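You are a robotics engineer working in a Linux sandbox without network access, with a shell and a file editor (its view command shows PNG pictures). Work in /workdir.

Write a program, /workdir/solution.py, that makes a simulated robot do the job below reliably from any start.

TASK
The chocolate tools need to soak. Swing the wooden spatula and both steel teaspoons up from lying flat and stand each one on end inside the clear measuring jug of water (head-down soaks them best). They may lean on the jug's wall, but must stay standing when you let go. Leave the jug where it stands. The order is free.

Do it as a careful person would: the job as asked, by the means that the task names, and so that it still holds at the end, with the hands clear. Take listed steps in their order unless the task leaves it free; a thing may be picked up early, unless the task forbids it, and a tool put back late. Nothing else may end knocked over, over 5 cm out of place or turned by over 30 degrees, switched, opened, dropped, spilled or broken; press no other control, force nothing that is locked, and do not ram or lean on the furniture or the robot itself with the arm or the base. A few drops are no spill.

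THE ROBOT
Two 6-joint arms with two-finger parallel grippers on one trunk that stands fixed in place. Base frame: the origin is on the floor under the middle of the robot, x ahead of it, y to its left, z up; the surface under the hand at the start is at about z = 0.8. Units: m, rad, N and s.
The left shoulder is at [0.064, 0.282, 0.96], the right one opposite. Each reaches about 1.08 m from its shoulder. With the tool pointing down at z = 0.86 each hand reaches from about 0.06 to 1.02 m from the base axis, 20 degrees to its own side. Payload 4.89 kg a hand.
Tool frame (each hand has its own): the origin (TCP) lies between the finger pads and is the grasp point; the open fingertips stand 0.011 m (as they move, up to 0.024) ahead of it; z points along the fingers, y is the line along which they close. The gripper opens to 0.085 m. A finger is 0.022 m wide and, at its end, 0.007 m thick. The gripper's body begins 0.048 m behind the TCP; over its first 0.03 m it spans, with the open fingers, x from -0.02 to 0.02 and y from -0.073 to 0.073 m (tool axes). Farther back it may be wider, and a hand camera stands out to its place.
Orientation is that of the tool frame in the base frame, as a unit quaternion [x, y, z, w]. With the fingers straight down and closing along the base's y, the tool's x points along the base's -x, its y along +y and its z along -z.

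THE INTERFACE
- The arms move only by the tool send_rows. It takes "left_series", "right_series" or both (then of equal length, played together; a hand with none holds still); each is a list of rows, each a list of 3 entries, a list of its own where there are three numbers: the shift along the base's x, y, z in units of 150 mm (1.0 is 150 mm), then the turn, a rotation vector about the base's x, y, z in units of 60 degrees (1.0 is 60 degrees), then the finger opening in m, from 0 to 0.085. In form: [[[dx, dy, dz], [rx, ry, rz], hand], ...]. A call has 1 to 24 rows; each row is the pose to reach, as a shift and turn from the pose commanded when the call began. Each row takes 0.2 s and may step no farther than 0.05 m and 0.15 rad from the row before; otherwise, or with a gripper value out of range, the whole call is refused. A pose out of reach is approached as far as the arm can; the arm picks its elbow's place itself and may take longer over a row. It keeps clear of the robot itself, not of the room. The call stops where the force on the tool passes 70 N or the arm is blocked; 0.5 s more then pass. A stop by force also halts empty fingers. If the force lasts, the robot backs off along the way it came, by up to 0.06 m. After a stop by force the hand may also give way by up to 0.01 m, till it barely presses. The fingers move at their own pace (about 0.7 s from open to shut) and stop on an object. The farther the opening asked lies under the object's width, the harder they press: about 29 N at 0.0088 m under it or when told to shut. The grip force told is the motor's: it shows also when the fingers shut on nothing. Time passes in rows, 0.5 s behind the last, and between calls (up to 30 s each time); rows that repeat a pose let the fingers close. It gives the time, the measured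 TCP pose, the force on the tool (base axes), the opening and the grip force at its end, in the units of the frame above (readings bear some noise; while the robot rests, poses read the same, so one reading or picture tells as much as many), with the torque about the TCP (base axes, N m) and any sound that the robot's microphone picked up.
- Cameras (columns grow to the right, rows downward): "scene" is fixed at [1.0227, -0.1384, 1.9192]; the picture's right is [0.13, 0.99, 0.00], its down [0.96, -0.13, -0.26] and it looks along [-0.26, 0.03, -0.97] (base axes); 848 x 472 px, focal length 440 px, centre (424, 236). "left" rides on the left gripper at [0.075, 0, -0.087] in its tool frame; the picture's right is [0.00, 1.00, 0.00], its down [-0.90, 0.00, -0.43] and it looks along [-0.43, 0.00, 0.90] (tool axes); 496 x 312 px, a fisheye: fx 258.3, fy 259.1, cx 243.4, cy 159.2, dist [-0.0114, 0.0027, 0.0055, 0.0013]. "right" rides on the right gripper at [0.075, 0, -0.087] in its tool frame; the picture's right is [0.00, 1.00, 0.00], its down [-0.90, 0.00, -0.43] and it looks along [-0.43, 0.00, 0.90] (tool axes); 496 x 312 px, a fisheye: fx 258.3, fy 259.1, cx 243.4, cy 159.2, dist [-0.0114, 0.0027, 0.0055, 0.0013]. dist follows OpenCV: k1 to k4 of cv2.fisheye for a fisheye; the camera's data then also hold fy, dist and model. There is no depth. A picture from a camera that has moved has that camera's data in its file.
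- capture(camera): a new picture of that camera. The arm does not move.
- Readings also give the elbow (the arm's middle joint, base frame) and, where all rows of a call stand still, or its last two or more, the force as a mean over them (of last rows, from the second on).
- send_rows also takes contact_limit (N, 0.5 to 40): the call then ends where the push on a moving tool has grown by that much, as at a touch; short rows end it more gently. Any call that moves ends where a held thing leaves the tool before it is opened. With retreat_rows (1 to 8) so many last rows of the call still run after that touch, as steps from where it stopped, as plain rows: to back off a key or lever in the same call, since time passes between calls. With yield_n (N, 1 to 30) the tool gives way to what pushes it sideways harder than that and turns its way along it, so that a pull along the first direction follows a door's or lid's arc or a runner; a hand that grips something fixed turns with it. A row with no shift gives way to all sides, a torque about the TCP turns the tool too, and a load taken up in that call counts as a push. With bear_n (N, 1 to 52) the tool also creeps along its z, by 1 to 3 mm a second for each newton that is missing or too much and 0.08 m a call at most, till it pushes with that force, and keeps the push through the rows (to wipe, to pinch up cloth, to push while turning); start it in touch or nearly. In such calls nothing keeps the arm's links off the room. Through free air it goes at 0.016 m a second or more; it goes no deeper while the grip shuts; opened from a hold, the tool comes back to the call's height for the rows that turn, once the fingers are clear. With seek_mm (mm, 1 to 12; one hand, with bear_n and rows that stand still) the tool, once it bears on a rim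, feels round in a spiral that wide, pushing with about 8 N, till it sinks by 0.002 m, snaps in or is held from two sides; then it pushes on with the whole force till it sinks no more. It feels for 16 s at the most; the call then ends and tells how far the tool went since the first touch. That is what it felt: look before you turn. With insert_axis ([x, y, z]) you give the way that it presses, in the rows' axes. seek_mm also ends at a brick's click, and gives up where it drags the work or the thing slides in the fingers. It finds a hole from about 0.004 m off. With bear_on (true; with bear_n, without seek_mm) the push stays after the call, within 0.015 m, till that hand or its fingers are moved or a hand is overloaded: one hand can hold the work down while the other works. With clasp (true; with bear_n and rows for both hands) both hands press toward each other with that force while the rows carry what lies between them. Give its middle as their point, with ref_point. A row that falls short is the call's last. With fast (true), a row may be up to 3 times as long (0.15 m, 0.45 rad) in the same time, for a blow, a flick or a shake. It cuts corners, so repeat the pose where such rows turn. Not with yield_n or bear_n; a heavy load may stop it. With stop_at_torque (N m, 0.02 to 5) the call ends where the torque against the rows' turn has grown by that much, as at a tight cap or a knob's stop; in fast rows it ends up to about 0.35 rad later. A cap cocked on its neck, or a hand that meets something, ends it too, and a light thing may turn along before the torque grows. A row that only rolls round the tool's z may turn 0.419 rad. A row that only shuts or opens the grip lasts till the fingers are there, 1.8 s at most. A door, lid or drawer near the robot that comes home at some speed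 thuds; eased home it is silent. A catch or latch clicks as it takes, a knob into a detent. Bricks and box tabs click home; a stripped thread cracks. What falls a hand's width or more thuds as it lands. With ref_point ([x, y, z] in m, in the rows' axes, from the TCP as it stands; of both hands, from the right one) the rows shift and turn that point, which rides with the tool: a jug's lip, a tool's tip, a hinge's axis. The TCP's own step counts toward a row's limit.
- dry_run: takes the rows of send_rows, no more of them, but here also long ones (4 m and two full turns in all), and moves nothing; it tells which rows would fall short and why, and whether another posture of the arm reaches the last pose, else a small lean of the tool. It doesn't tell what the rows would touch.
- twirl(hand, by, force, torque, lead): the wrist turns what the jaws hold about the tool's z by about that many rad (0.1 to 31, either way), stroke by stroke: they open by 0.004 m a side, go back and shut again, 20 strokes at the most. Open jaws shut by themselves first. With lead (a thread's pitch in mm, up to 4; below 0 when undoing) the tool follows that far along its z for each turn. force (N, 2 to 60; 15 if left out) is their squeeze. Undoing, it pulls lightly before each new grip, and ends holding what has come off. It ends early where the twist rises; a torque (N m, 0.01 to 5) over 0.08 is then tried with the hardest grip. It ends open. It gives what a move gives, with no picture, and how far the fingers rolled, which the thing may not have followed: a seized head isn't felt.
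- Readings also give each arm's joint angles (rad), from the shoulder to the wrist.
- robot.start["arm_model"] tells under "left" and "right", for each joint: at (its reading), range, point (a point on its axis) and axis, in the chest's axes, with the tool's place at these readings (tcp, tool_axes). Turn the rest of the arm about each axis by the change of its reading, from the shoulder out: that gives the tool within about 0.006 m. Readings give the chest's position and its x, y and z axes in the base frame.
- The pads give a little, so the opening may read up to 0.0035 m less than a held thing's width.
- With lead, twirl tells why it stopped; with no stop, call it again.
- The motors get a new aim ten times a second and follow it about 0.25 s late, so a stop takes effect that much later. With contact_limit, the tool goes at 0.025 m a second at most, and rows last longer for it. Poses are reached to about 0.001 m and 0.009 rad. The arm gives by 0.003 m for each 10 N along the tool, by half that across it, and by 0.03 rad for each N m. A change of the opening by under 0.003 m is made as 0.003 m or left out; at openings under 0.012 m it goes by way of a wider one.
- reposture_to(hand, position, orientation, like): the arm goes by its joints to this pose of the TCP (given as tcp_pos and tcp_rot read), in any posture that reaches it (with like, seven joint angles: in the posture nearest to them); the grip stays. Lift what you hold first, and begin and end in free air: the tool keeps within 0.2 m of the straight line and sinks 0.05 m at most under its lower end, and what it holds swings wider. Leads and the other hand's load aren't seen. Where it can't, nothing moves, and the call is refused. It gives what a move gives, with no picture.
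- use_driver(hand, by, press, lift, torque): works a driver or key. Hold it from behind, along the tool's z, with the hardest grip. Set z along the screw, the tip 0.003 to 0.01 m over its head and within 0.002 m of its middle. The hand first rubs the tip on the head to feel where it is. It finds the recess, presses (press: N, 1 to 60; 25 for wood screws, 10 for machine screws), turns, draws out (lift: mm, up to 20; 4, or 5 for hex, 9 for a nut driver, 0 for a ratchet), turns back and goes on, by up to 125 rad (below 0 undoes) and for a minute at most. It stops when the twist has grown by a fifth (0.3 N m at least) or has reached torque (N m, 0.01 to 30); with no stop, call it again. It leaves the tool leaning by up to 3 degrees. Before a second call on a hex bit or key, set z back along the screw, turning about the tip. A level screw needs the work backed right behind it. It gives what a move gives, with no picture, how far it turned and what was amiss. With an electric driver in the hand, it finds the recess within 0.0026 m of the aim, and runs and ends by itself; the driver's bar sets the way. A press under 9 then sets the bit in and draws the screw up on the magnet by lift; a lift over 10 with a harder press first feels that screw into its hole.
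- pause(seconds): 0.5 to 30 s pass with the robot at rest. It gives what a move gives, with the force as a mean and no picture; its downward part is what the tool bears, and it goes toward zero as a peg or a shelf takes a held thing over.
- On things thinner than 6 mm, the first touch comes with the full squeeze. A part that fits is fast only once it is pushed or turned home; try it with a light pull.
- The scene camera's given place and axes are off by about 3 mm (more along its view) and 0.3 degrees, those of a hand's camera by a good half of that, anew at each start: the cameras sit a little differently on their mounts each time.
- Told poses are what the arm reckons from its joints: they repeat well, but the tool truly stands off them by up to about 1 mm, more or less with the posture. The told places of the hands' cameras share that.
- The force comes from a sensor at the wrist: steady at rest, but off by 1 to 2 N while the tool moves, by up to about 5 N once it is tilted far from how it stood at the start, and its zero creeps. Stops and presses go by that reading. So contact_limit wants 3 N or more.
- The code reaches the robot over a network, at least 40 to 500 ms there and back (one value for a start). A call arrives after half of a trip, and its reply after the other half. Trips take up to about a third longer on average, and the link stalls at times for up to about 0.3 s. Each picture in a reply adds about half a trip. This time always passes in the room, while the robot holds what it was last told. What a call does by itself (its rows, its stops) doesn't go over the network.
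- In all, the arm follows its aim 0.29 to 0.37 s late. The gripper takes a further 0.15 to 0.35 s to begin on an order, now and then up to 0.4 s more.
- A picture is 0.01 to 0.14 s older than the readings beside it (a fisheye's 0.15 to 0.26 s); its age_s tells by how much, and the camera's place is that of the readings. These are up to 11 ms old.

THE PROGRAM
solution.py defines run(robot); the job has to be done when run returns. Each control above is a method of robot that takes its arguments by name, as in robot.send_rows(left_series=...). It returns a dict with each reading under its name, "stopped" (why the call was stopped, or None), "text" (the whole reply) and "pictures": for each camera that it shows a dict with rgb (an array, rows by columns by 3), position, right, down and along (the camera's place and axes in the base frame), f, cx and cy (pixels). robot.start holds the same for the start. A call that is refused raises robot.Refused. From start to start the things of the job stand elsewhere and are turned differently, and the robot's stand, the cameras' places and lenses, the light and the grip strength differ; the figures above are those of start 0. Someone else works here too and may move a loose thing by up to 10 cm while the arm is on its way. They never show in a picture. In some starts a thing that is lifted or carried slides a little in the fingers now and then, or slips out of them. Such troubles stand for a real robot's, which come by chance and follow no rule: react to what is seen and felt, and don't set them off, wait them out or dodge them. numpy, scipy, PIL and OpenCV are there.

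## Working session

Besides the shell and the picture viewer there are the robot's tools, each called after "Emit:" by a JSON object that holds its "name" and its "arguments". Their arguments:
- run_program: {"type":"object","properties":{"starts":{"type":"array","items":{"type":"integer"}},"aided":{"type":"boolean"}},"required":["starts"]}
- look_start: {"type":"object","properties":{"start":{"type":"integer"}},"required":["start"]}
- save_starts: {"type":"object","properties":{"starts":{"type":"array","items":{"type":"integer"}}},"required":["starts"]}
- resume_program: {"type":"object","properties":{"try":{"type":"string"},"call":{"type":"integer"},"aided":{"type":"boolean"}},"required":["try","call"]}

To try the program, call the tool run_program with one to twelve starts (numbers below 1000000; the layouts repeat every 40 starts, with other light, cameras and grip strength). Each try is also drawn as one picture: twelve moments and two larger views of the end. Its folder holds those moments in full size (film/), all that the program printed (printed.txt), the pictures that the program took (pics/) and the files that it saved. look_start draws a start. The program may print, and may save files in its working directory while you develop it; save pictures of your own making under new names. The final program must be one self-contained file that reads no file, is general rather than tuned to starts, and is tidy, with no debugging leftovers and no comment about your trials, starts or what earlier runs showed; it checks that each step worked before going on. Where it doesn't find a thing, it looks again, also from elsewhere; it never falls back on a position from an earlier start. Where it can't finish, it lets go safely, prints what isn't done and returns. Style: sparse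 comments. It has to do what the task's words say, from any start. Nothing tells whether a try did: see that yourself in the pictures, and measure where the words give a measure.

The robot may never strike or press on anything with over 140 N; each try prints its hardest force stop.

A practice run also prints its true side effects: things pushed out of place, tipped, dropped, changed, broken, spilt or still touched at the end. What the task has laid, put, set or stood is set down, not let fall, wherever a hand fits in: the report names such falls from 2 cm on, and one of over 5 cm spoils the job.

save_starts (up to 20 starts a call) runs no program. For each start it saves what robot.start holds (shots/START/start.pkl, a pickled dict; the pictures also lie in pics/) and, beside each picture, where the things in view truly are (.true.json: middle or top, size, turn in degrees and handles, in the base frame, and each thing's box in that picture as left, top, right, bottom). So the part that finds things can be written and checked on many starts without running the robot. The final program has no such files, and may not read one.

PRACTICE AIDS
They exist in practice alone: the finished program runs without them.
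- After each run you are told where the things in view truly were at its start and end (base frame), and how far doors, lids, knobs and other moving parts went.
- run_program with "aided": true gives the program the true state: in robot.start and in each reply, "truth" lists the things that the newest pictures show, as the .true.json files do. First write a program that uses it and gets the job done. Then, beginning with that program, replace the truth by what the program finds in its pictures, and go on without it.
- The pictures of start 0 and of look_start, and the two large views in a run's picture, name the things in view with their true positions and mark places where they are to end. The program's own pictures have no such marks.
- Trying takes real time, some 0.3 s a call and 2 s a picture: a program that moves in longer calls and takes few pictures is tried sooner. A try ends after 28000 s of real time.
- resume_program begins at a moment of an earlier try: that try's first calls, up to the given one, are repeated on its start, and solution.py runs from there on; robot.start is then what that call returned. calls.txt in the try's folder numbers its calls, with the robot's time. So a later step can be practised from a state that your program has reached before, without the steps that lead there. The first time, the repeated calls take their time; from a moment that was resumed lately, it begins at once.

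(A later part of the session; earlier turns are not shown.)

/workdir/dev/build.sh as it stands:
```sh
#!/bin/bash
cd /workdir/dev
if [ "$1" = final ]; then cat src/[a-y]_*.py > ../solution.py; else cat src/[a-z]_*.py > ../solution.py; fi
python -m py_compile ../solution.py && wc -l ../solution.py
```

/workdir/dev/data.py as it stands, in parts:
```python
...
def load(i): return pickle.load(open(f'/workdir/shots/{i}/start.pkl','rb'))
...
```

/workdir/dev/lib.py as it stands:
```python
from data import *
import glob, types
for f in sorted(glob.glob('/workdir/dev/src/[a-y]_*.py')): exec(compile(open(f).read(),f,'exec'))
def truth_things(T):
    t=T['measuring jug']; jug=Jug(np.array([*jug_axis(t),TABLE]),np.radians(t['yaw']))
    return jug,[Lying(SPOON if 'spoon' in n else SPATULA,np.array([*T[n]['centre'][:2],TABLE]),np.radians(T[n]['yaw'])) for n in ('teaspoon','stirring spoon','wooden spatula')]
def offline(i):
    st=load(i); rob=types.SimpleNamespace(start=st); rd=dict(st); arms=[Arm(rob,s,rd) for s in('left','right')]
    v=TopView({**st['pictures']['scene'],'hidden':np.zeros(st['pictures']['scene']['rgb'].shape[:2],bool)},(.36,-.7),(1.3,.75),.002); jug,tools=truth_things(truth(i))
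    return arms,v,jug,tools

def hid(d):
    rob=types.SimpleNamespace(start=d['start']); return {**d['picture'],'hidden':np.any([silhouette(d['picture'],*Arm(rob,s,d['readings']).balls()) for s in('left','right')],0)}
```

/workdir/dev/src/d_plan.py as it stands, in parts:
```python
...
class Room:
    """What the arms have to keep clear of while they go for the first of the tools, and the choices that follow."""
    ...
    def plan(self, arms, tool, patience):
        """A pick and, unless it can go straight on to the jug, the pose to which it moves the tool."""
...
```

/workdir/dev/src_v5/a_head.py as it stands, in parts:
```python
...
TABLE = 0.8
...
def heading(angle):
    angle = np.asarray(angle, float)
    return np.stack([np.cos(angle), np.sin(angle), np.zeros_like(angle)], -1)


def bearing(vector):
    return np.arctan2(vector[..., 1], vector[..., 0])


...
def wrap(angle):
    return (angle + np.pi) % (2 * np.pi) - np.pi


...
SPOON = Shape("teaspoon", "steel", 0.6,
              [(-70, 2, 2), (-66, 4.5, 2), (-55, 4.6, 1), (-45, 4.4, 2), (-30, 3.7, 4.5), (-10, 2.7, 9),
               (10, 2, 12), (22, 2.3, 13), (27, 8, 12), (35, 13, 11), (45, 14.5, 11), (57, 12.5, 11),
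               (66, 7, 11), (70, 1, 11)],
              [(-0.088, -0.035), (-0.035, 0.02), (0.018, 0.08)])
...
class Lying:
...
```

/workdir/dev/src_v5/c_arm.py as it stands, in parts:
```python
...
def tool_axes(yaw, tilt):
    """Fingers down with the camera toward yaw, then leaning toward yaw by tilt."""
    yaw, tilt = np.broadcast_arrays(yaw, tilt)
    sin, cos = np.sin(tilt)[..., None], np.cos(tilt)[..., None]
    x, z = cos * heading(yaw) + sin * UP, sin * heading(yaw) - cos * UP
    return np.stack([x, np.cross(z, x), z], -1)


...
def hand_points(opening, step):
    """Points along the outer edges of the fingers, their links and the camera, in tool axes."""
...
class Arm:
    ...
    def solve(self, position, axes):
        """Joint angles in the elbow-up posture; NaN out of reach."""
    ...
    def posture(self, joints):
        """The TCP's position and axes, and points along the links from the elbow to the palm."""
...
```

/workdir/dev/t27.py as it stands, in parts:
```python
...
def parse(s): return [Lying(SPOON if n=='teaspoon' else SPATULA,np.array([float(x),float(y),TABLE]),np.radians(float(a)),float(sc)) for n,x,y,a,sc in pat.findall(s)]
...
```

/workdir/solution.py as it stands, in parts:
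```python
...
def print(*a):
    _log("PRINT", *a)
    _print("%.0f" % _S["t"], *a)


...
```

```bash
cd /workdir/dev; ./build.sh final; awk 'length>120' ../solution.py | wc -l; python -m pyflakes ../solution.py 2>&1 | head; python - <<'EOF'
import re,ast,collections
s=open('/workdir/solution.py').read(); t=ast.parse(s)
names=collections.Counter(re.findall(r'[A-Za-z_]\w*',s))
print([n for n,c in names.items() if c==1 and any((isinstance(x,(ast.FunctionDef,ast.ClassDef)) and x.name==n) or (isinstance(x,ast.Name) and x.id==n and isinstance(x.ctx,ast.Store)) or (isinstance(x,ast.Attribute) and x.attr==n and isinstance(x.ctx,ast.Store)) for x in ast.walk(t))])
print([l for l in s.splitlines() if '#' in l]); print(re.findall(r'open\(|truth|pickle',s))
EOF
grep -n -B3 -A1 "planning" ../solution.py
```

```text
1293 ../solution.py
0
python3.13: No module named pyflakes
['__post_init__']
['# ---------------------------------------------------------------- seeing', '# ---------------------------------------------------------------- the arms', '# Joint ranges that keep an arm off itself and the other arm, and away from singular postures.', '# ---------------------------------------------------------------- planning', '        # The spout, opposite the handle, gives a leaning tool no hold.', '# ---------------------------------------------------------------- the job']
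[]
627-
628-
629-
630:# ---------------------------------------------------------------- planning
631-
```

```bash
cd /workdir/dev; python - <<'EOF'
import re,glob
for f in sorted(glob.glob('src/[a-y]_*.py')):
    s=open(f).read(); 
    s=s.rstrip('\n')+'\n'
    if not f.endswith('a_head.py'): s='\n\n'+s.lstrip('\n')
    open(f,'w').write(s)
EOF
./build.sh final; python - <<'EOF'
import re
s=open('/workdir/solution.py').read()
print(len(re.findall(r'\n{4,}',s)), [s[m.start()-40:m.end()+5] for m in re.finditer('# -----',s)][::13])
EOF
cp -r src src_v6
```

```text
1292 ../solution.py
0 ['.linalg.norm(a.position - b.position)\n\n\n# ----------']
```

Emit:
{"name": "run_program", "arguments": {"starts": [20,21,22,23,24,25,26,27,28,29]}}

```text
start 20: the program ran to its end; ended at 320 s after 185 calls; force stops 0; side effects: none; picture: runs/023_start20/film.png
truly, at the start (base frame, m): stirring spoon middle [0.931, 0.16, 0.807], turned 174.0 degrees; measuring jug middle [0.652, 0.066, 0.872], turned 100.0 degrees; teaspoon middle [1.004, -0.151, 0.807], turned 40.0 degrees; wooden spatula middle [0.671, 0.376, 0.806], turned -50.0 degrees
truly, at the end (base frame, m): stirring spoon middle [0.687, 0.037, 0.872], turned 162.0 degrees; measuring jug middle [0.652, 0.066, 0.872], turned 100.0 degrees; teaspoon middle [0.649, 0.087, 0.872], turned -76.0 degrees; wooden spatula middle [0.614, 0.021, 0.951], turned 37.0 degrees
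The spatula and both teaspoons stand in the jug.

start 21: the program ran to its end; ended at 338 s after 217 calls; force stops 0; side effects: none; picture: runs/023_start21/film.png
truly, at the start (base frame, m): stirring spoon middle [1.056, 0.218, 0.807], turned -69.0 degrees; measuring jug middle [0.642, -0.155, 0.872], turned -79.0 degrees; teaspoon middle [1.005, -0.117, 0.807], turned -84.0 degrees; wooden spatula middle [0.698, 0.162, 0.806], turned -8.0 degrees
truly, at the end (base frame, m): stirring spoon middle [0.628, -0.175, 0.872], turned 86.0 degrees; measuring jug middle [0.642, -0.155, 0.872], turned -79.0 degrees; teaspoon middle [0.675, -0.135, 0.872], turned -165.0 degrees; wooden spatula middle [0.598, -0.108, 0.951], turned -35.0 degrees
truly, parts that move: ink pad lid turns from 0 (shut) to 178 (open) degrees: 178 at the start, 178 to 178 on the way, 178 at the end
Trying again: the left hand did not arrive (stopped in row 5 (left hand): the held thing left the tool; the commanded pose is now the measured one)
The spatula and both teaspoons stand in the jug.

start 22: the program ran to its end; ended at 451 s after 271 calls; force stops 0; side effects: none; picture: runs/023_start22/film.png
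truly, at the start (base frame, m): stirring spoon middle [0.909, 0.168, 0.807], turned -41.0 degrees; measuring jug middle [0.646, -0.323, 0.872], turned 142.0 degrees; teaspoon middle [0.987, -0.186, 0.807], turned 3.0 degrees; wooden spatula middle [0.676, 0.376, 0.806], turned 9.0 degrees
truly, at the end (base frame, m): stirring spoon middle [0.638, -0.312, 0.868], turned -48.0 degrees; measuring jug middle [0.646, -0.323, 0.872], turned 142.0 degrees; wooden spatula middle [0.635, -0.377, 0.951], turned 62.0 degrees
truly, parts that move: ink pad lid turns from 0 (shut) to 178 (open) degrees: 178 at the start, 178 to 178 on the way, 178 at the end
Trying again: missed the teaspoon
Trying again: the teaspoon has rolled in the fingers
Backing off: the right hand did not arrive (stopped in row 7 (right hand): the held thing left the tool; the commanded pose is now the measured one)
The spatula and both teaspoons stand in the jug.

start 23: the program ran to its end; ended at 356 s after 228 calls; force stops 0; side effects: none; picture: runs/023_start23/film.png
truly, at the start (base frame, m): stirring spoon middle [1.047, 0.197, 0.807], turned -148.0 degrees; measuring jug middle [0.698, -0.075, 0.872], turned -66.0 degrees; teaspoon middle [1.079, -0.197, 0.807], turned -166.0 degrees; wooden spatula middle [0.696, 0.284, 0.806], turned 78.0 degrees
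truly, at the end (base frame, m): stirring spoon middle [0.724, -0.078, 0.872], turned 164.0 degrees; measuring jug middle [0.698, -0.075, 0.872], turned -66.0 degrees; teaspoon middle [0.698, -0.028, 0.872], turned -98.0 degrees; wooden spatula middle [0.642, -0.073, 0.951], turned 10.0 degrees
Trying again: the left hand did not arrive (stopped in row 3 (left hand): the held thing left the tool; the commanded pose is now the measured one)
Trying again: the left hand did not arrive (stopped in row 3 (left hand): the held thing left the tool; the commanded pose is now the measured one)
The spatula and both teaspoons stand in the jug.

start 24: the program ran to its end; ended at 247 s after 162 calls; force stops 0; side effects: none; picture: runs/023_start24/film.png
truly, at the start (base frame, m): stirring spoon middle [0.92, 0.181, 0.807], turned -34.0 degrees; measuring jug middle [0.752, -0.226, 0.872], turned -90.0 degrees; teaspoon middle [0.879, -0.102, 0.807], turned -128.0 degrees; wooden spatula middle [0.629, 0.295, 0.806], turned -75.0 degrees
truly, at the end (base frame, m): stirring spoon middle [0.78, -0.233, 0.872], turned 141.0 degrees; measuring jug middle [0.752, -0.226, 0.872], turned -90.0 degrees; teaspoon middle [0.721, -0.227, 0.872], turned 30.0 degrees; wooden spatula middle [0.725, -0.166, 0.95], turned -57.0 degrees
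The spatula and both teaspoons stand in the jug.

start 25: the program ran to its end; ended at 505 s after 299 calls; force stops 0; side effects: none; picture: runs/023_start25/film.png
truly, at the start (base frame, m): stirring spoon middle [0.886, 0.273, 0.807], turned 91.0 degrees; measuring jug middle [0.735, 0.01, 0.872], turned -178.0 degrees; teaspoon middle [0.844, -0.153, 0.807], turned 95.0 degrees; wooden spatula middle [0.68, 0.191, 0.806], turned 31.0 degrees
truly, at the end (base frame, m): stirring spoon middle [0.757, -0.024, 0.872], turned 99.0 degrees; measuring jug middle [0.735, 0.01, 0.872], turned -178.0 degrees; teaspoon middle [0.779, 0.032, 0.872], turned -142.0 degrees; wooden spatula middle [0.701, 0.029, 0.951], turned -20.0 degrees
Trying again: the left hand did not arrive (stopped in row 3 (left hand): the held thing left the tool; the commanded pose is now the measured one)
Trying again: the left hand did not arrive (stopped in row 3 (left hand): the held thing left the tool; the commanded pose is now the measured one)
Trying again: the left hand did not arrive (stopped in row 3 (left hand): the held thing left the tool; the commanded pose is now the measured one)
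Trying again: the teaspoon has rolled in the fingers
Trying again: the teaspoon has rolled in the fingers
The spatula and both teaspoons stand in the jug.

start 26: the program ran to its end; ended at 518 s after 323 calls; force stops 0; side effects: none; picture: runs/023_start26/film.png
truly, at the start (base frame, m): stirring spoon middle [1.015, 0.107, 0.807], turned 70.0 degrees; measuring jug middle [0.635, -0.288, 0.872], turned 100.0 degrees; teaspoon middle [0.952, -0.284, 0.807], turned 174.0 degrees; wooden spatula middle [0.729, 0.275, 0.806], turned 67.0 degrees
truly, at the end (base frame, m): stirring spoon middle [0.62, -0.332, 0.872], turned 50.0 degrees; measuring jug middle [0.635, -0.288, 0.872], turned 100.0 degrees; teaspoon middle [0.674, -0.299, 0.872], turned -167.0 degrees; wooden spatula middle [0.612, -0.258, 0.951], turned -51.0 degrees
Trying again: the teaspoon has rolled in the fingers
Trying again: the right hand did not arrive (stopped in row 19 (right hand): the held thing left the tool; the commanded pose is now the measured one)
Trying again: the left hand did not arrive (stopped in row 8 (left hand): the held thing left the tool; the commanded pose is now the measured one)
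Trying again: the left hand did not arrive (stopped in row 9 (left hand): the held thing left the tool; the commanded pose is now the measured one)
Trying again: the left hand did not arrive (stopped in row 3 (left hand): the held thing left the tool; the commanded pose is now the measured one)
The spatula and both teaspoons stand in the jug.

start 27: the program ran to its end; ended at 476 s after 278 calls; force stops 0; side effects: none; picture: runs/023_start27/film.png
truly, at the start (base frame, m): stirring spoon middle [0.818, 0.217, 0.807], turned 113.0 degrees; measuring jug middle [0.765, -0.151, 0.872], turned 109.0 degrees; teaspoon middle [0.991, -0.177, 0.807], turned 100.0 degrees; wooden spatula middle [0.612, 0.399, 0.806], turned -120.0 degrees
truly, at the end (base frame, m): stirring spoon middle [0.801, -0.181, 0.872], turned 152.0 degrees; measuring jug middle [0.765, -0.151, 0.872], turned 109.0 degrees; teaspoon middle [0.738, -0.182, 0.871], turned 28.0 degrees; wooden spatula middle [0.771, -0.114, 0.948], turned -90.0 degrees
truly, parts that move: ink pad lid turns from 0 (shut) to 178 (open) degrees: 178 at the start, 178 to 178 on the way, 178 at the end
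Trying again: the teaspoon has rolled in the fingers
Trying again: the right hand did not arrive (stopped in row 3 (right hand): the held thing left the tool; the commanded pose is now the measured one)
Trying again: the left hand did not arrive (stopped in row 3 (left hand): the held thing left the tool; the commanded pose is now the measured one)
The spatula and both teaspoons stand in the jug.

start 28: the program ran to its end; ended at 299 s after 188 calls; force stops 0; side effects: none; picture: runs/023_start28/film.png
truly, at the start (base frame, m): stirring spoon middle [0.923, 0.16, 0.807], turned 113.0 degrees; measuring jug middle [0.719, -0.246, 0.872], turned 38.0 degrees; teaspoon middle [1.035, -0.136, 0.807], turned -153.0 degrees; wooden spatula middle [0.803, 0.211, 0.806], turned 87.0 degrees
truly, at the end (base frame, m): stirring spoon middle [0.743, -0.257, 0.872], turned 170.0 degrees; measuring jug middle [0.719, -0.246, 0.872], turned 38.0 degrees; teaspoon middle [0.691, -0.224, 0.872], turned -66.0 degrees; wooden spatula middle [0.691, -0.304, 0.951], turned 72.0 degrees
The spatula and both teaspoons stand in the jug.

start 29: the program ran to its end; ended at 1276 s after 546 calls; force stops 0; side effects: none; picture: runs/023_start29/film.png
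truly, at the start (base frame, m): stirring spoon middle [1.088, 0.173, 0.807], turned 121.0 degrees; measuring jug middle [0.699, -0.238, 0.872], turned -62.0 degrees; teaspoon middle [1.066, -0.173, 0.807], turned -66.0 degrees; wooden spatula middle [0.801, 0.082, 0.806], turned 37.0 degrees
truly, at the end (base frame, m): stirring spoon middle [1.171, 0.191, 0.807], turned 122.0 degrees; measuring jug middle [0.699, -0.238, 0.872], turned -62.0 degrees; teaspoon middle [0.726, -0.218, 0.872], turned 180.0 degrees; wooden spatula middle [0.647, -0.199, 0.952], turned -31.0 degrees
truly, parts that move: ink pad lid turns from 0 (shut) to 178 (open) degrees: 178 at the start, 178 to 178 on the way, 178 at the end
Trying again: missed the teaspoon
Trying again: no teaspoon to take hold of at [1.17 0.19 0.8 ]
Trying again: no teaspoon to take hold of at [1.17 0.19 0.8 ]
Trying again: no teaspoon to take hold of at [ 0.7  -0.07  0.8 ]
Trying again: no tool in sight on the table
Trying again: no teaspoon to take hold of at [1.17 0.19 0.8 ]
Trying again: no teaspoon to take hold of at [1.17 0.19 0.8 ]
Trying again: no teaspoon to take hold of at [1.17 0.19 0.8 ]
Trying again: no teaspoon to take hold of at [ 0.7  -0.08  0.8 ]
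Trying again: no tool in sight on the table
Trying again: no teaspoon to take hold of at [1.17 0.19 0.8 ]
Trying again: no teaspoon to take hold of at [1.17 0.19 0.8 ]
Trying again: no teaspoon to take hold of at [1.17 0.19 0.8 ]
Trying again: no teaspoon to take hold of at [ 0.7  -0.08  0.8 ]
Trying again: no tool in sight on the table
Trying again: no teaspoon to take hold of at [1.17 0.19 0.8 ]
Trying again: no teaspoon to take hold of at [1.17 0.19 0.8 ]
Trying again: no teaspoon to take hold of at [1.17 0.19 0.8 ]
Trying again: no teaspoon to take hold of at [ 0.7  -0.08  0.8 ]
Trying again: no teaspoon to take hold of at [ 0.69 -0.12  0.8 ]
Trying again: no tool in sight on the table
Not seen standing in the jug: teaspoon
```

View /workdir/runs/023_start22/film.png

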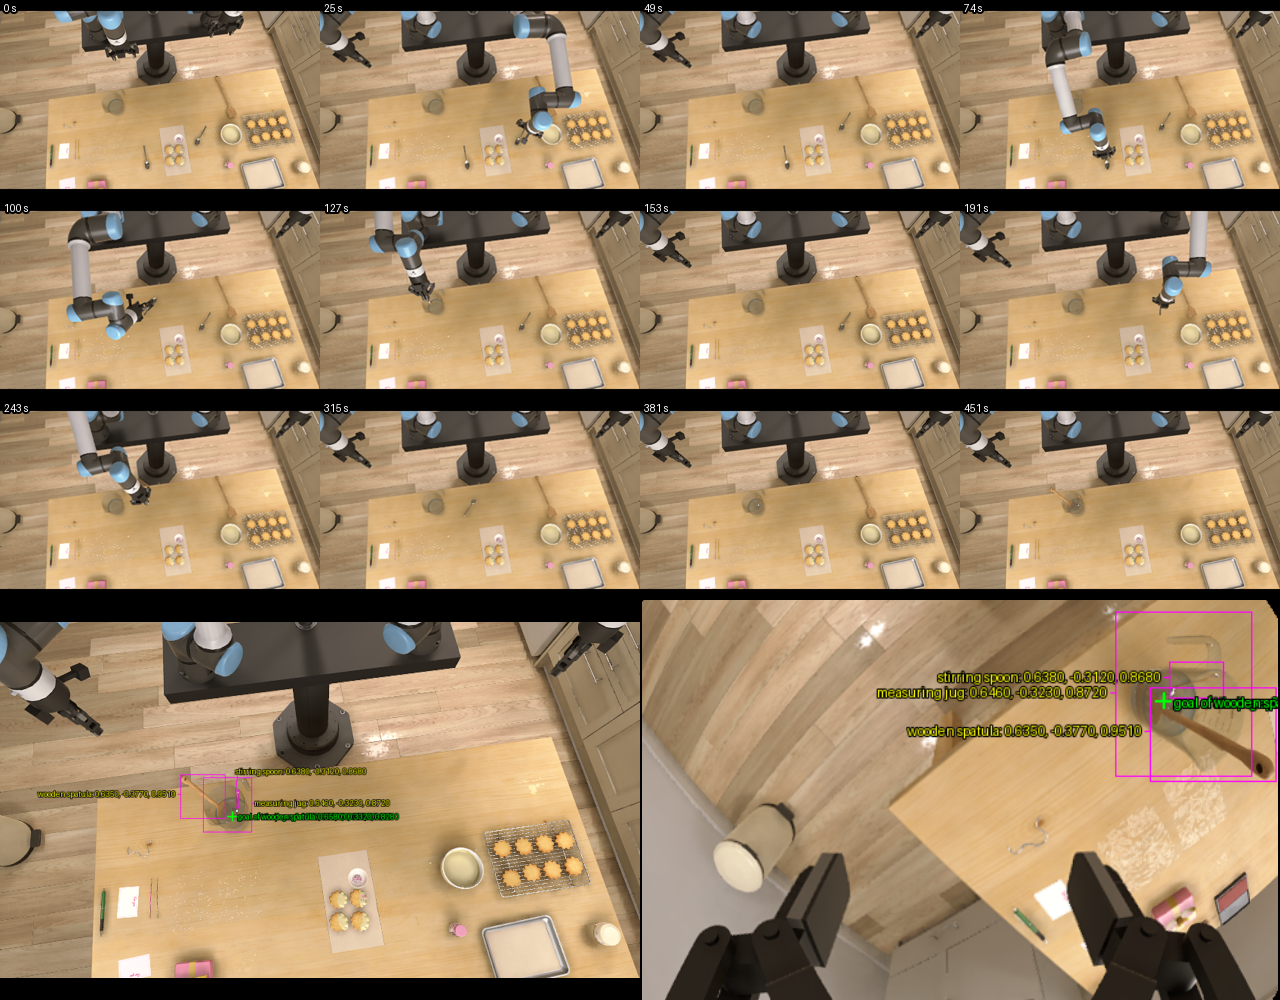

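View /workdir/runs/023_start29/film.png

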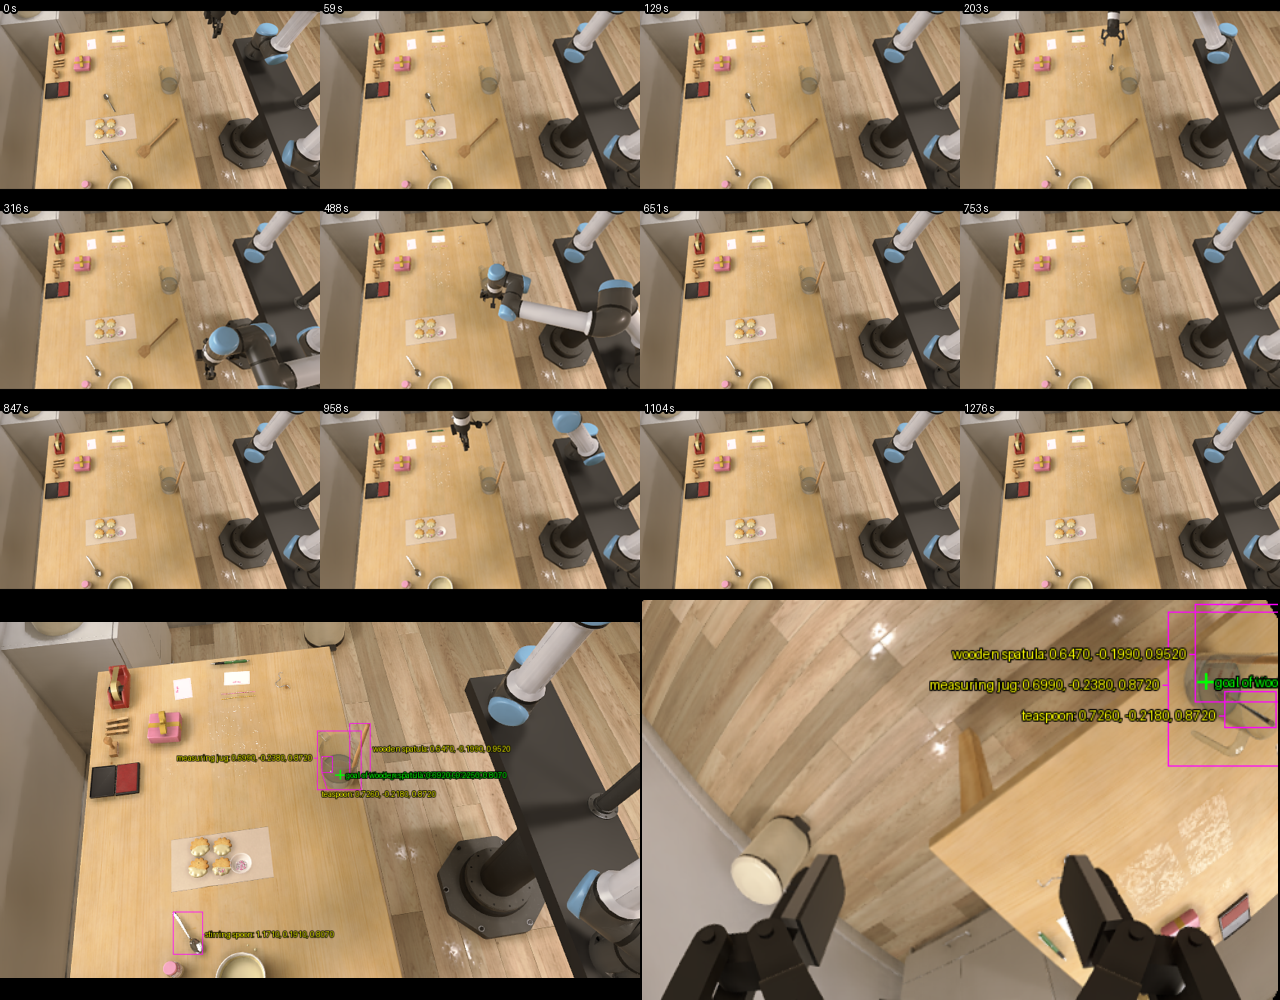

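```bash
cd /workdir/runs; ls 023_start22 023_start22/pics 023_start22/film; head -c 1500 023_start22/calls.txt
```

```text
023_start22:
calls.txt
film
film.png
pics
printed.txt
solution.py

023_start22/film:
00_0s.png
01_25s.png
02_49s.png
03_74s.png
04_100s.png
05_127s.png
06_153s.png
07_191s.png
08_243s.png
09_315s.png
10_381s.png
11_451s.png

023_start22/pics:
000_left.json
000_left.png
000_right.json
000_right.png
000_scene.json
000_scene.png
002_scene.json
002_scene.png
009_right.json
009_right.png
017_left.json
017_left.png
035_scene.json
035_scene.png
041_right.json
041_right.png
074_right.json
074_right.png
092_right.json
092_right.png
102_right.json
102_right.png
113_right.json
113_right.png
118_scene.json
118_scene.png
123_left.json
123_left.png
159_right.json
159_right.png
178_right.json
178_right.png
190_scene.json
190_scene.png
195_left.json
195_left.png
224_right.json
224_right.png
242_right.json
242_right.png
251_right.json
251_right.png
261_right.json
261_right.png
268_scene.json
268_scene.png
274_right.json
274_right.png
293_right.json
293_right.png
302_right.json
302_right.png
308_right.json
308_right.png
1 1.2 s pause
2 1.4 s capture
3 2.5 s dry_run
4 5.3 s send_rows
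5 5.6 s dry_run
6 7.6 s send_rows
7 8.8 s pause
8 9.0 s capture
9 17.3 s dry_run
10 19.9 s send_rows
11 20.1 s dry_run
12 25.4 s send_rows
13 26.6 s pause
14 26.8 s capture
15 29.8 s dry_run
16 31.9 s send_rows
17 32.9 s send_rows
18 33.1 s dry_run
19 36.9 s send_rows
20 37.9 s send_rows
21 39.5 s send_rows
22 41.0 s send_rows
23 41.2 s dry_run
24 43.2 s send_rows
25 43.4 s dry_run
26 47.9 s send_rows
27 49.1 s pause
28 49.4 s capture
29 57.1 s dry_run
30 61.5 s send_rows
31 62.7 s pause
32 63.0 s capture
33 66.0 s dry_run
34 68.0 s send_rows
35 69.0 s send_rows
36 69.3 s dry_run
37 72.9 s send_rows
38 73.9 s send_rows
39 75.5 s send_rows
40 75.7 s dry_run
41 77.1 s send_rows
42 77.3 s dry_run
43 78.7 s send_rows
44 78.9 s dry_run
45 84.3 s send_rows
46 84.5 s dry_run
47 85.9 s send_rows
48 86.2 s dry_run
49 90.5 s send_rows
50 91.5 s send_rows
51 93.1 s send_rows
52 93.3 s dry_run
53 94.5 s send_rows
54 94.8 s dry_run
55 100.4 s send_rows
56 100.6 s dry_run
57 103.2 s send_rows
58 104.4 s pause
59 104.6 s capture
60 107.5 s dry_run
61 109.3 s send_rows
62 110.3 s send_rows
63 110.5 s dry_run
64 114.2 s send_rows
65 115.3 s send_rows
66 116.9 s send_rows
67 117.1 s dry_run
68 118.5 s send_rows
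69 118.7 s dry_run
70 120.1 s send_rows
71 120.3 s dry_run
72 123.7 s send_rows
73 125.0 s pause
74 125.2 s capture
75 125.7 s dry_run
76 127.3 s send_rows
77 127.5 s dry_run
78 134.4 s send_rows
79 134.6 s dry_run
80 138.7
```

```bash
cd /workdir/dev; python - <<'EOF'
from PIL import Image
import numpy as np
ims=[Image.open('/workdir/runs/023_start22/pics/%s_right.png'%n).convert('RGB').resize((744,468)) for n in ('113','242','251','261','293','308')]
Image.fromarray(np.vstack([np.hstack(ims[i:i+2]) for i in (0,2,4)])).save('z.png')
EOF
```

```text
(no output)
```

View /workdir/dev/z.png

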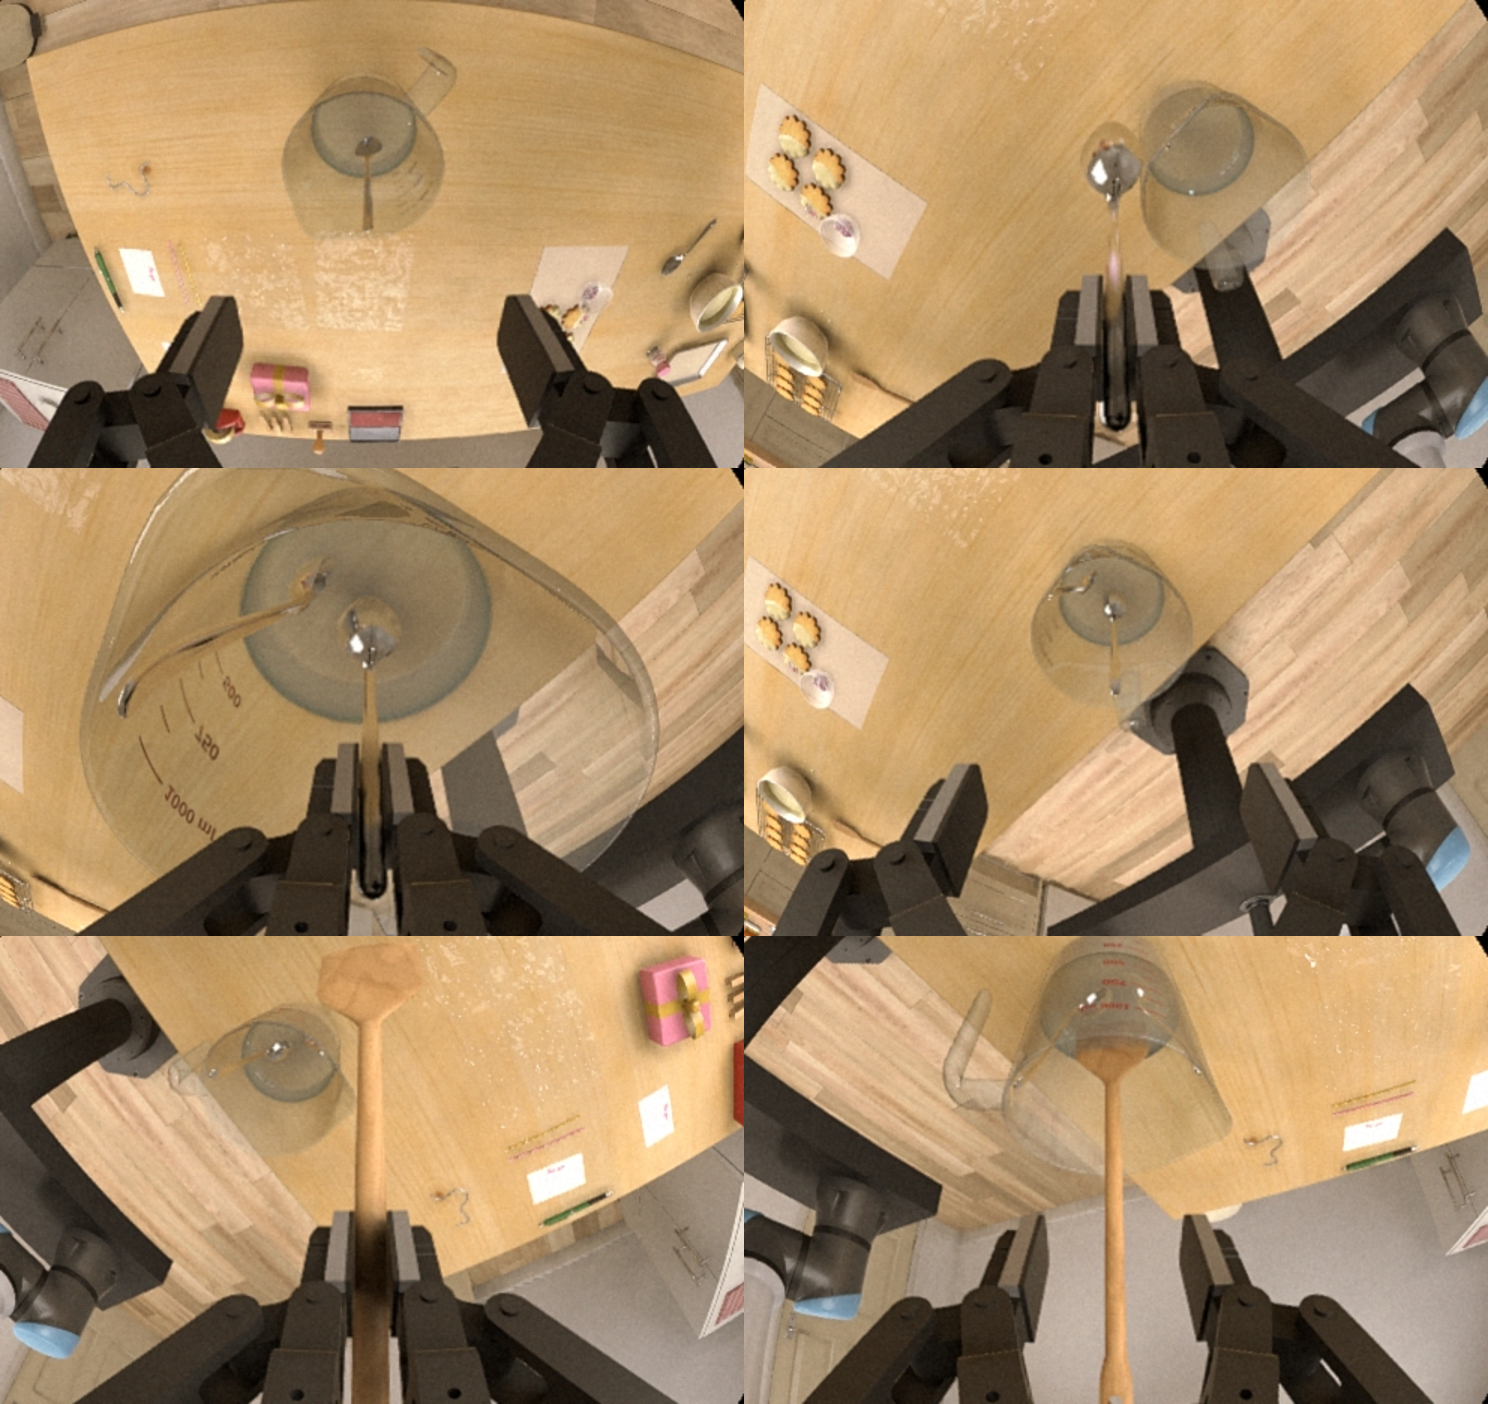

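```bash
cd /workdir/dev; export OMP_NUM_THREADS=1 OPENBLAS_NUM_THREADS=1; cat data.py | head -30; ls ../runs/023_start29/pics | grep png | tr '\n' ' '; cat ../runs/023_start29/pics/002_scene.json; python - <<'EOF'
from lib import *
st=load(0)
print(st['arm_model']['left'])
EOF
```

```text
import pickle, json, numpy as np, os
IDS=sorted(int(x) for x in os.listdir('/workdir/shots'))
def load(i): return pickle.load(open(f'/workdir/shots/{i}/start.pkl','rb'))
def truth(i):
    d={}
    for c in('left','right','scene'):
        for t in json.load(open(f'/workdir/shots/{i}/pics/000_{c}.true.json'))['things']: d[t['name']]=t
    return d
def jug_axis(t):
    y=np.radians(t['yaw']); return np.array(t['centre'][:2])-.0143*np.array([np.cos(y),np.sin(y)])
000_left.png 000_right.png 000_scene.png 002_scene.png 009_right.png 017_right.png 037_scene.png 043_left.png 063_scene.png 066_scene.png 072_right.png 111_right.png 116_right.png 134_right.png 143_right.png 154_right.png 158_scene.png 160_scene.png 164_right.png 171_left.png 176_left.png 182_right.png 189_left.png 194_left.png 198_left.png 216_left.png 224_left.png 231_left.png 240_left.png 246_left.png 250_scene.png 254_right.png 261_left.png 267_right.png 272_scene.png 276_right.png 282_left.png 287_left.png 293_right.png 300_left.png 304_left.png 310_right.png 315_right.png 321_right.png 325_right.png 329_scene.png 331_scene.png 333_scene.png 335_scene.png 339_right.png 345_left.png 352_right.png 356_scene.png 360_right.png 366_left.png 370_left.png 377_right.png 383_left.png 387_left.png 394_right.png 398_right.png 404_right.png 408_right.png 412_scene.png 414_scene.png 416_scene.png 418_scene.png 422_right.png 428_left.png 434_right.png 439_scene.png 443_right.png 449_left.png 453_left.png 459_right.png 466_left.png 470_left.png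 476_right.png 480_right.png 487_right.png 491_right.png 495_scene.png 497_scene.png 499_scene.png 501_scene.png 505_right.png 511_left.png 517_right.png 521_scene.png 525_right.png 531_left.png 537_right.png 541_scene.png 545_right.png 551_left.png 555_left.png 561_right.png 567_left.png 572_left.png 578_right.png 582_right.png 588_right.png 592_right.png {"position": [0.861, 0.4886, 2.0525], "right": [-0.9889, 0.1488, 0.0], "down": [0.1323, 0.8794, -0.4574], "along": [-0.0681, -0.4523, -0.8893], "f": 610.3, "cx": 424.0, "cy": 236.0, "age_s": 0.032}{'at': [-0.02967, 0.06702, 0.0, 1.45159, 1.51774, 1.57062, -0.02862], 'range': [[-2.96706, 2.96706], [-1.65806, 1.95477], [0.0, 0.0], [0.03491, 2.86234], [-1.15192, 4.76475], [-2.96706, 2.96706], [-3.05433, 3.05433]], 'point': [[0.06, 0.42, 0.0], [0.0641, 0.2821, 0.0], [0.0641, 0.2821, 0.0], [0.0887, 0.4138, 0.424], [0.48, 0.4255, 0.4445], [0.4837, 0.2985, 0.4445], [0.5836, 0.3015, 0.3444]], 'axis': [[0.0, 0.0, -1.0], [-0.0297, 0.9996, 0.0], [0.0, 0.0, 0.0], [-0.0297, 0.9996, 0.0], [0.0297, -0.9996, 0.0], [0.9996, 0.0297, -0.0009], [0.0009, 0.0002, 1.0]], 'slides': [False, False, False, False, False, False, False], 'tcp': [0.5835, 0.3015, 0.2023], 'tool_axes': [[-1.0, -0.0011, 0.0009], [-0.0011, 1.0, -0.0002], [-0.0009, -0.0002, -1.0]]}
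```

```bash
cd /workdir/dev; export OMP_NUM_THREADS=1 OPENBLAS_NUM_THREADS=1; cat > t28.py <<'EOF'
import glob,re,numpy as np,os
B=np.array([[.06,.42],[.06,-.42]])
far=lambda p: np.linalg.norm(B-p[:2],axis=1).min()
n=0; rows=[]; starts={}
for r in sorted(glob.glob('/workdir/runs/0*')):
    if not os.path.exists(r+'/log.txt') or int(r[14:17])<15: continue
    last={}; held=False; n+=1; touched=False; first={}
    for l in open(r+'/log.txt'):
        if ' rows ' in l:
            m=re.search(r'gap (\S+)',l)
            if 'pick_up' in l and 0.001<float(m.group(1))<0.02 or 'drag' in l: touched=True
        if ' PIC ' in l:
            for k,c,y in re.findall(r'([LRWJ])\[([^\]]+)\] y(-?\d+)',l):
                p=np.array([float(x) for x in c.split(',')]+[float(y)])
                first.setdefault(k,p)
                if k in last and not touched and 0.03<np.linalg.norm((p-last[k])[:2])<.12 and abs(p[3]-last[k][3])<6 and p[2]<.88 and abs(p[2]-last[k][2])<.003:
                    rows.append((r[14:],k,last[k][:2],p[:2],round(np.linalg.norm((p-last[k])[:2]),3),round(far(last[k]),3),round(far(p),3),float(l.split()[0])))
                last[k]=p
            touched=False
    starts[int(r.split('start')[1])%40]=first
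print(n,len(rows))
for x in rows: print(*x)
print(sorted(round(float(far(f[k])),3) for f in starts.values() for k in 'LR' if k in f))
EOF
python t28.py
```

```text
66 20
017_start0 R [ 1.075 -0.215] [ 1.159 -0.19 ] 0.088 1.035 1.123 154.0
017_start3 W [0.622 0.422] [0.68  0.405] 0.06 0.562 0.62 276.2
017_start45 R [ 0.964 -0.135] [ 1.011 -0.158] 0.052 0.948 0.986 160.0
017_start55 R [ 0.999 -0.157] [ 0.925 -0.133] 0.078 0.975 0.911 46.6
017_start58 L [0.904 0.18 ] [0.996 0.188] 0.092 0.877 0.964 53.5
018_start0 R [ 1.075 -0.215] [ 1.    -0.206] 0.076 1.035 0.964 153.8
018_start49 R [ 0.963 -0.218] [ 0.899 -0.232] 0.066 0.925 0.86 150.4
018_start50 L [1.024 0.247] [0.95 0.29] 0.086 0.979 0.899 165.4
018_start51 W [0.732 0.19 ] [0.803 0.186] 0.071 0.71 0.779 292.6
019_start85 L [0.979 0.176] [1.044 0.147] 0.071 0.951 1.021 54.7
019_start90 L [1.024 0.247] [1.102 0.194] 0.094 0.979 1.066 45.4
019_start99 L [0.886 0.163] [0.954 0.201] 0.078 0.865 0.92 73.7
020_start125 L [0.979 0.176] [0.926 0.194] 0.056 0.951 0.895 48.0
020_start89 R [ 0.963 -0.218] [ 0.897 -0.222] 0.066 0.925 0.86 144.3
020_start98 R [ 0.95  -0.096] [ 0.851 -0.113] 0.1 0.947 0.848 161.5
022_start126 L [0.991 0.155] [1.051 0.167] 0.061 0.968 1.023 174.4
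022_start129 L [1.033 0.116] [0.962 0.154] 0.081 1.019 0.94 97.0
022_start132 R [ 1.001 -0.117] [ 0.93  -0.124] 0.071 0.989 0.919 153.4
022_start135 R [ 0.999 -0.157] [ 0.918 -0.17 ] 0.082 0.975 0.894 43.9
022_start137 L [1.032 0.199] [0.993 0.154] 0.06 0.997 0.97 141.7
[0.797, 0.805, 0.819, 0.83, 0.861, 0.863, 0.866, 0.877, 0.878, 0.908, 0.923, 0.923, 0.925, 0.925, 0.929, 0.947, 0.948, 0.95, 0.951, 0.956, 0.957, 0.968, 0.975, 0.979, 0.98, 0.989, 0.991, 0.997, 1.006, 1.012, 1.017, 1.018, 1.024, 1.03, 1.035, 1.038, 1.042, 1.051, 1.059, 1.073]
```

```bash
cd /workdir/dev; export OMP_NUM_THREADS=1 OPENBLAS_NUM_THREADS=1; cat > t29.py <<'EOF'
from lib import *
arms,v,jug,tools=offline(0); arm=arms[0]
hand=hand_points(0.0,0.01)
# max radial distance of the lowest fingertip point on the table
for elbow_min,over in ((0.16,0.015),(0.10,0.015),(0.06,0.015),(0.06,0.005)):
  for tilt in (48,56,60,64,68):
    best=(0,)
    for yaw in np.radians(range(-40,41,5)):
      for roll in np.radians((0,90,-90)):
        A=tool_axes(yaw,np.radians(tilt))@Rotation.from_euler('Z',roll).as_matrix()
        P=hand@A.T; low=P[P[:,2].argmin()]; lowm=P[P[:,2]<low[2]+1e-4].mean(0)
        if (P[hand[:,2]<-0.03,2]-low[2]).min()<0.008: continue
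        r=np.arange(1.0,1.15,.001); tip=np.array([*arm.base[:2],TABLE])+r[:,None]*heading(0.0)
        J=arm.solve(tip-lowm,np.broadcast_to(A,(len(r),3,3)))
        links=arm.posture(J)[2]
        ok=(J[:,2]>elbow_min)&(links[...,2].min(1)-0.048-TABLE>over)
        if ok.any() and r[ok].max()>best[0]: best=(round(r[ok].max(),3),round(np.degrees(yaw)),round(np.degrees(roll)),J[ok][-1].round(2),round(links[ok][-1][:,2].min()-0.848,3))
    print(elbow_min,over,tilt,best)
EOF
python t29.py
```

```text
0.16 0.015 48 (np.float64(1.083), -5, 90, array([-0.17,  1.55,  0.17,  2.54,  1.38,  1.4 ]), np.float64(0.048))
0.16 0.015 56 (np.float64(1.082), -20, 0, array([-0.24,  1.59,  0.17,  2.65,  1.1 ,  2.79]), np.float64(0.017))
0.16 0.015 60 (0,)
0.16 0.015 64 (0,)
0.16 0.015 68 (0,)
0.1 0.015 48 (np.float64(1.084), -5, 90, array([-0.17,  1.57,  0.13,  2.52,  1.38,  1.4 ]), np.float64(0.048))
0.1 0.015 56 (np.float64(1.083), -20, 0, array([-0.24,  1.6 ,  0.14,  2.63,  1.1 ,  2.79]), np.float64(0.017))
0.1 0.015 60 (0,)
0.1 0.015 64 (0,)
0.1 0.015 68 (0,)
0.06 0.015 48 (np.float64(1.085), -5, 90, array([-0.17,  1.59,  0.09,  2.5 ,  1.38,  1.4 ]), np.float64(0.048))
0.06 0.015 56 (np.float64(1.084), -20, 0, array([-0.23,  1.62,  0.09,  2.61,  1.1 ,  2.79]), np.float64(0.017))
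0.06 0.015 60 (0,)
0.06 0.015 64 (0,)
0.06 0.015 68 (0,)
0.06 0.005 48 (np.float64(1.085), -5, 90, array([-0.17,  1.59,  0.09,  2.5 ,  1.38,  1.4 ]), np.float64(0.048))
0.06 0.005 56 (np.float64(1.093), -5, 0, array([-0.17,  1.63,  0.09,  2.68,  1.35,  2.99]), np.float64(0.012))
0.06 0.005 60 (np.float64(1.065), -35, 0, array([-0.3 ,  1.64,  0.08,  2.54,  0.82,  2.57]), np.float64(0.007))
0.06 0.005 64 (0,)
0.06 0.005 68 (0,)
```

```bash
cd /workdir/dev; export OMP_NUM_THREADS=1 OPENBLAS_NUM_THREADS=1; cat > t30.py <<'EOF'
from lib import *
import sys
rng=np.random.default_rng(0); tot=Counter()
for i in range(20):
    arms,v,jug,tools=offline(i)
    for tool in tools[:2]:
        arm=min(arms,key=lambda a:np.linalg.norm(a.base-tool.position)); d0=np.hypot(*(tool.position-arm.base)[:2])
        if d0<0.98: continue
        res=[]
        for k in range(6):
            way=rng.uniform(-.6,.6); dist=0.05+0.01*k
            t=Lying(SPOON,tool.position+dist*heading(way),tool.yaw)
            room=Room(v,jug,[],[t,tool]+[o for o in tools if o is not tool]); room2=Room(v,jug,[],[tool]+[o for o in tools if o is not tool]); room.to_speck=room2.to_speck
            pick,spot=room.plan(arms,t,0.9)
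            kind='NONE' if pick is None else type(pick.grip).__name__
            tot[kind]+=1; res.append('%s %.3f'%(kind,np.hypot(*(t.position-arm.base)[:2])))
        print(i,'d0 %.3f rel yaw %4.0f'%(d0,np.degrees(wrap(tool.yaw-bearing(tool.position-arm.base)))),res,flush=True)
print(tot)
EOF
time python t30.py
```

```text
0 d0 1.036 rel yaw   -6 ['Grip 1.086', 'Grip 1.089', 'Grip 1.088', 'Grip 1.094', 'Grip 1.124', 'Grip 1.132']
0 d0 0.980 rel yaw -133 ['Grip 1.026', 'Grip 1.032', 'Grip 1.047', 'Grip 1.038', 'Grip 1.053', 'Hook 1.076']
1 d0 1.051 rel yaw -111 ['Hook 1.091', 'NONE 1.108', 'NONE 1.113', 'NONE 1.130', 'NONE 1.123', 'NONE 1.147']
2 d0 0.991 rel yaw  -88 ['Hook 1.035', 'Hook 1.047', 'Hook 1.039', 'Hook 1.052', 'NONE 1.081', 'NONE 1.090']
3 d0 1.024 rel yaw  -48 ['NONE 1.074', 'Hook 1.080', 'NONE 1.091', 'NONE 1.101', 'NONE 1.114', 'NONE 1.124']
6 d0 1.006 rel yaw   -3 ['Grip 1.056', 'Grip 1.062', 'Grip 1.060', 'Grip 1.086', 'Grip 1.094', 'Grip 1.095']
8 d0 1.012 rel yaw  159 ['Grip 1.061', 'Grip 1.070', 'Hook 1.079', 'Hook 1.088', 'Hook 1.102', 'Hook 1.105']
8 d0 1.042 rel yaw   49 ['Grip 1.089', 'Grip 1.102', 'NONE 1.112', 'Grip 1.102', 'NONE 1.132', 'NONE 1.134']
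9 d0 1.018 rel yaw -170 ['Grip 1.067', 'Grip 1.064', 'Grip 1.074', 'Hook 1.098', 'Hook 1.085', 'Hook 1.115']
10 d0 1.030 rel yaw  -76 ['NONE 1.074', 'NONE 1.076', 'NONE 1.096', 'NONE 1.110', 'NONE 1.104', 'NONE 1.099']
12 d0 0.989 rel yaw  -69 ['Grip 1.034', 'Grip 1.036', 'Grip 1.038', 'Hook 1.067', 'Grip 1.066', 'NONE 1.088']
12 d0 1.017 rel yaw   15 ['Grip 1.066', 'Grip 1.062', 'Grip 1.087', 'Grip 1.094', 'Grip 1.102', 'Grip 1.094']
13 d0 1.059 rel yaw -170 ['Hook 1.108', 'Hook 1.115', 'NONE 1.129', 'NONE 1.138', 'NONE 1.149', 'NONE 1.150']
16 d0 1.073 rel yaw -156 ['Hook 1.107', 'NONE 1.131', 'NONE 1.131', 'NONE 1.150', 'NONE 1.158', 'NONE 1.154']
17 d0 0.997 rel yaw   16 ['Grip 1.047', 'Grip 1.050', 'Grip 1.060', 'Grip 1.057', 'Grip 1.085', 'Grip 1.086']
19 d0 1.038 rel yaw  159 ['Hook 1.087', 'Hook 1.096', 'Grip 1.084', 'Hook 1.118', 'NONE 1.125', 'NONE 1.136']
Counter({'Grip': 42, 'NONE': 33, 'Hook': 21})
real	3m37.742s
user	3m35.209s
sys	0m2.319s
```

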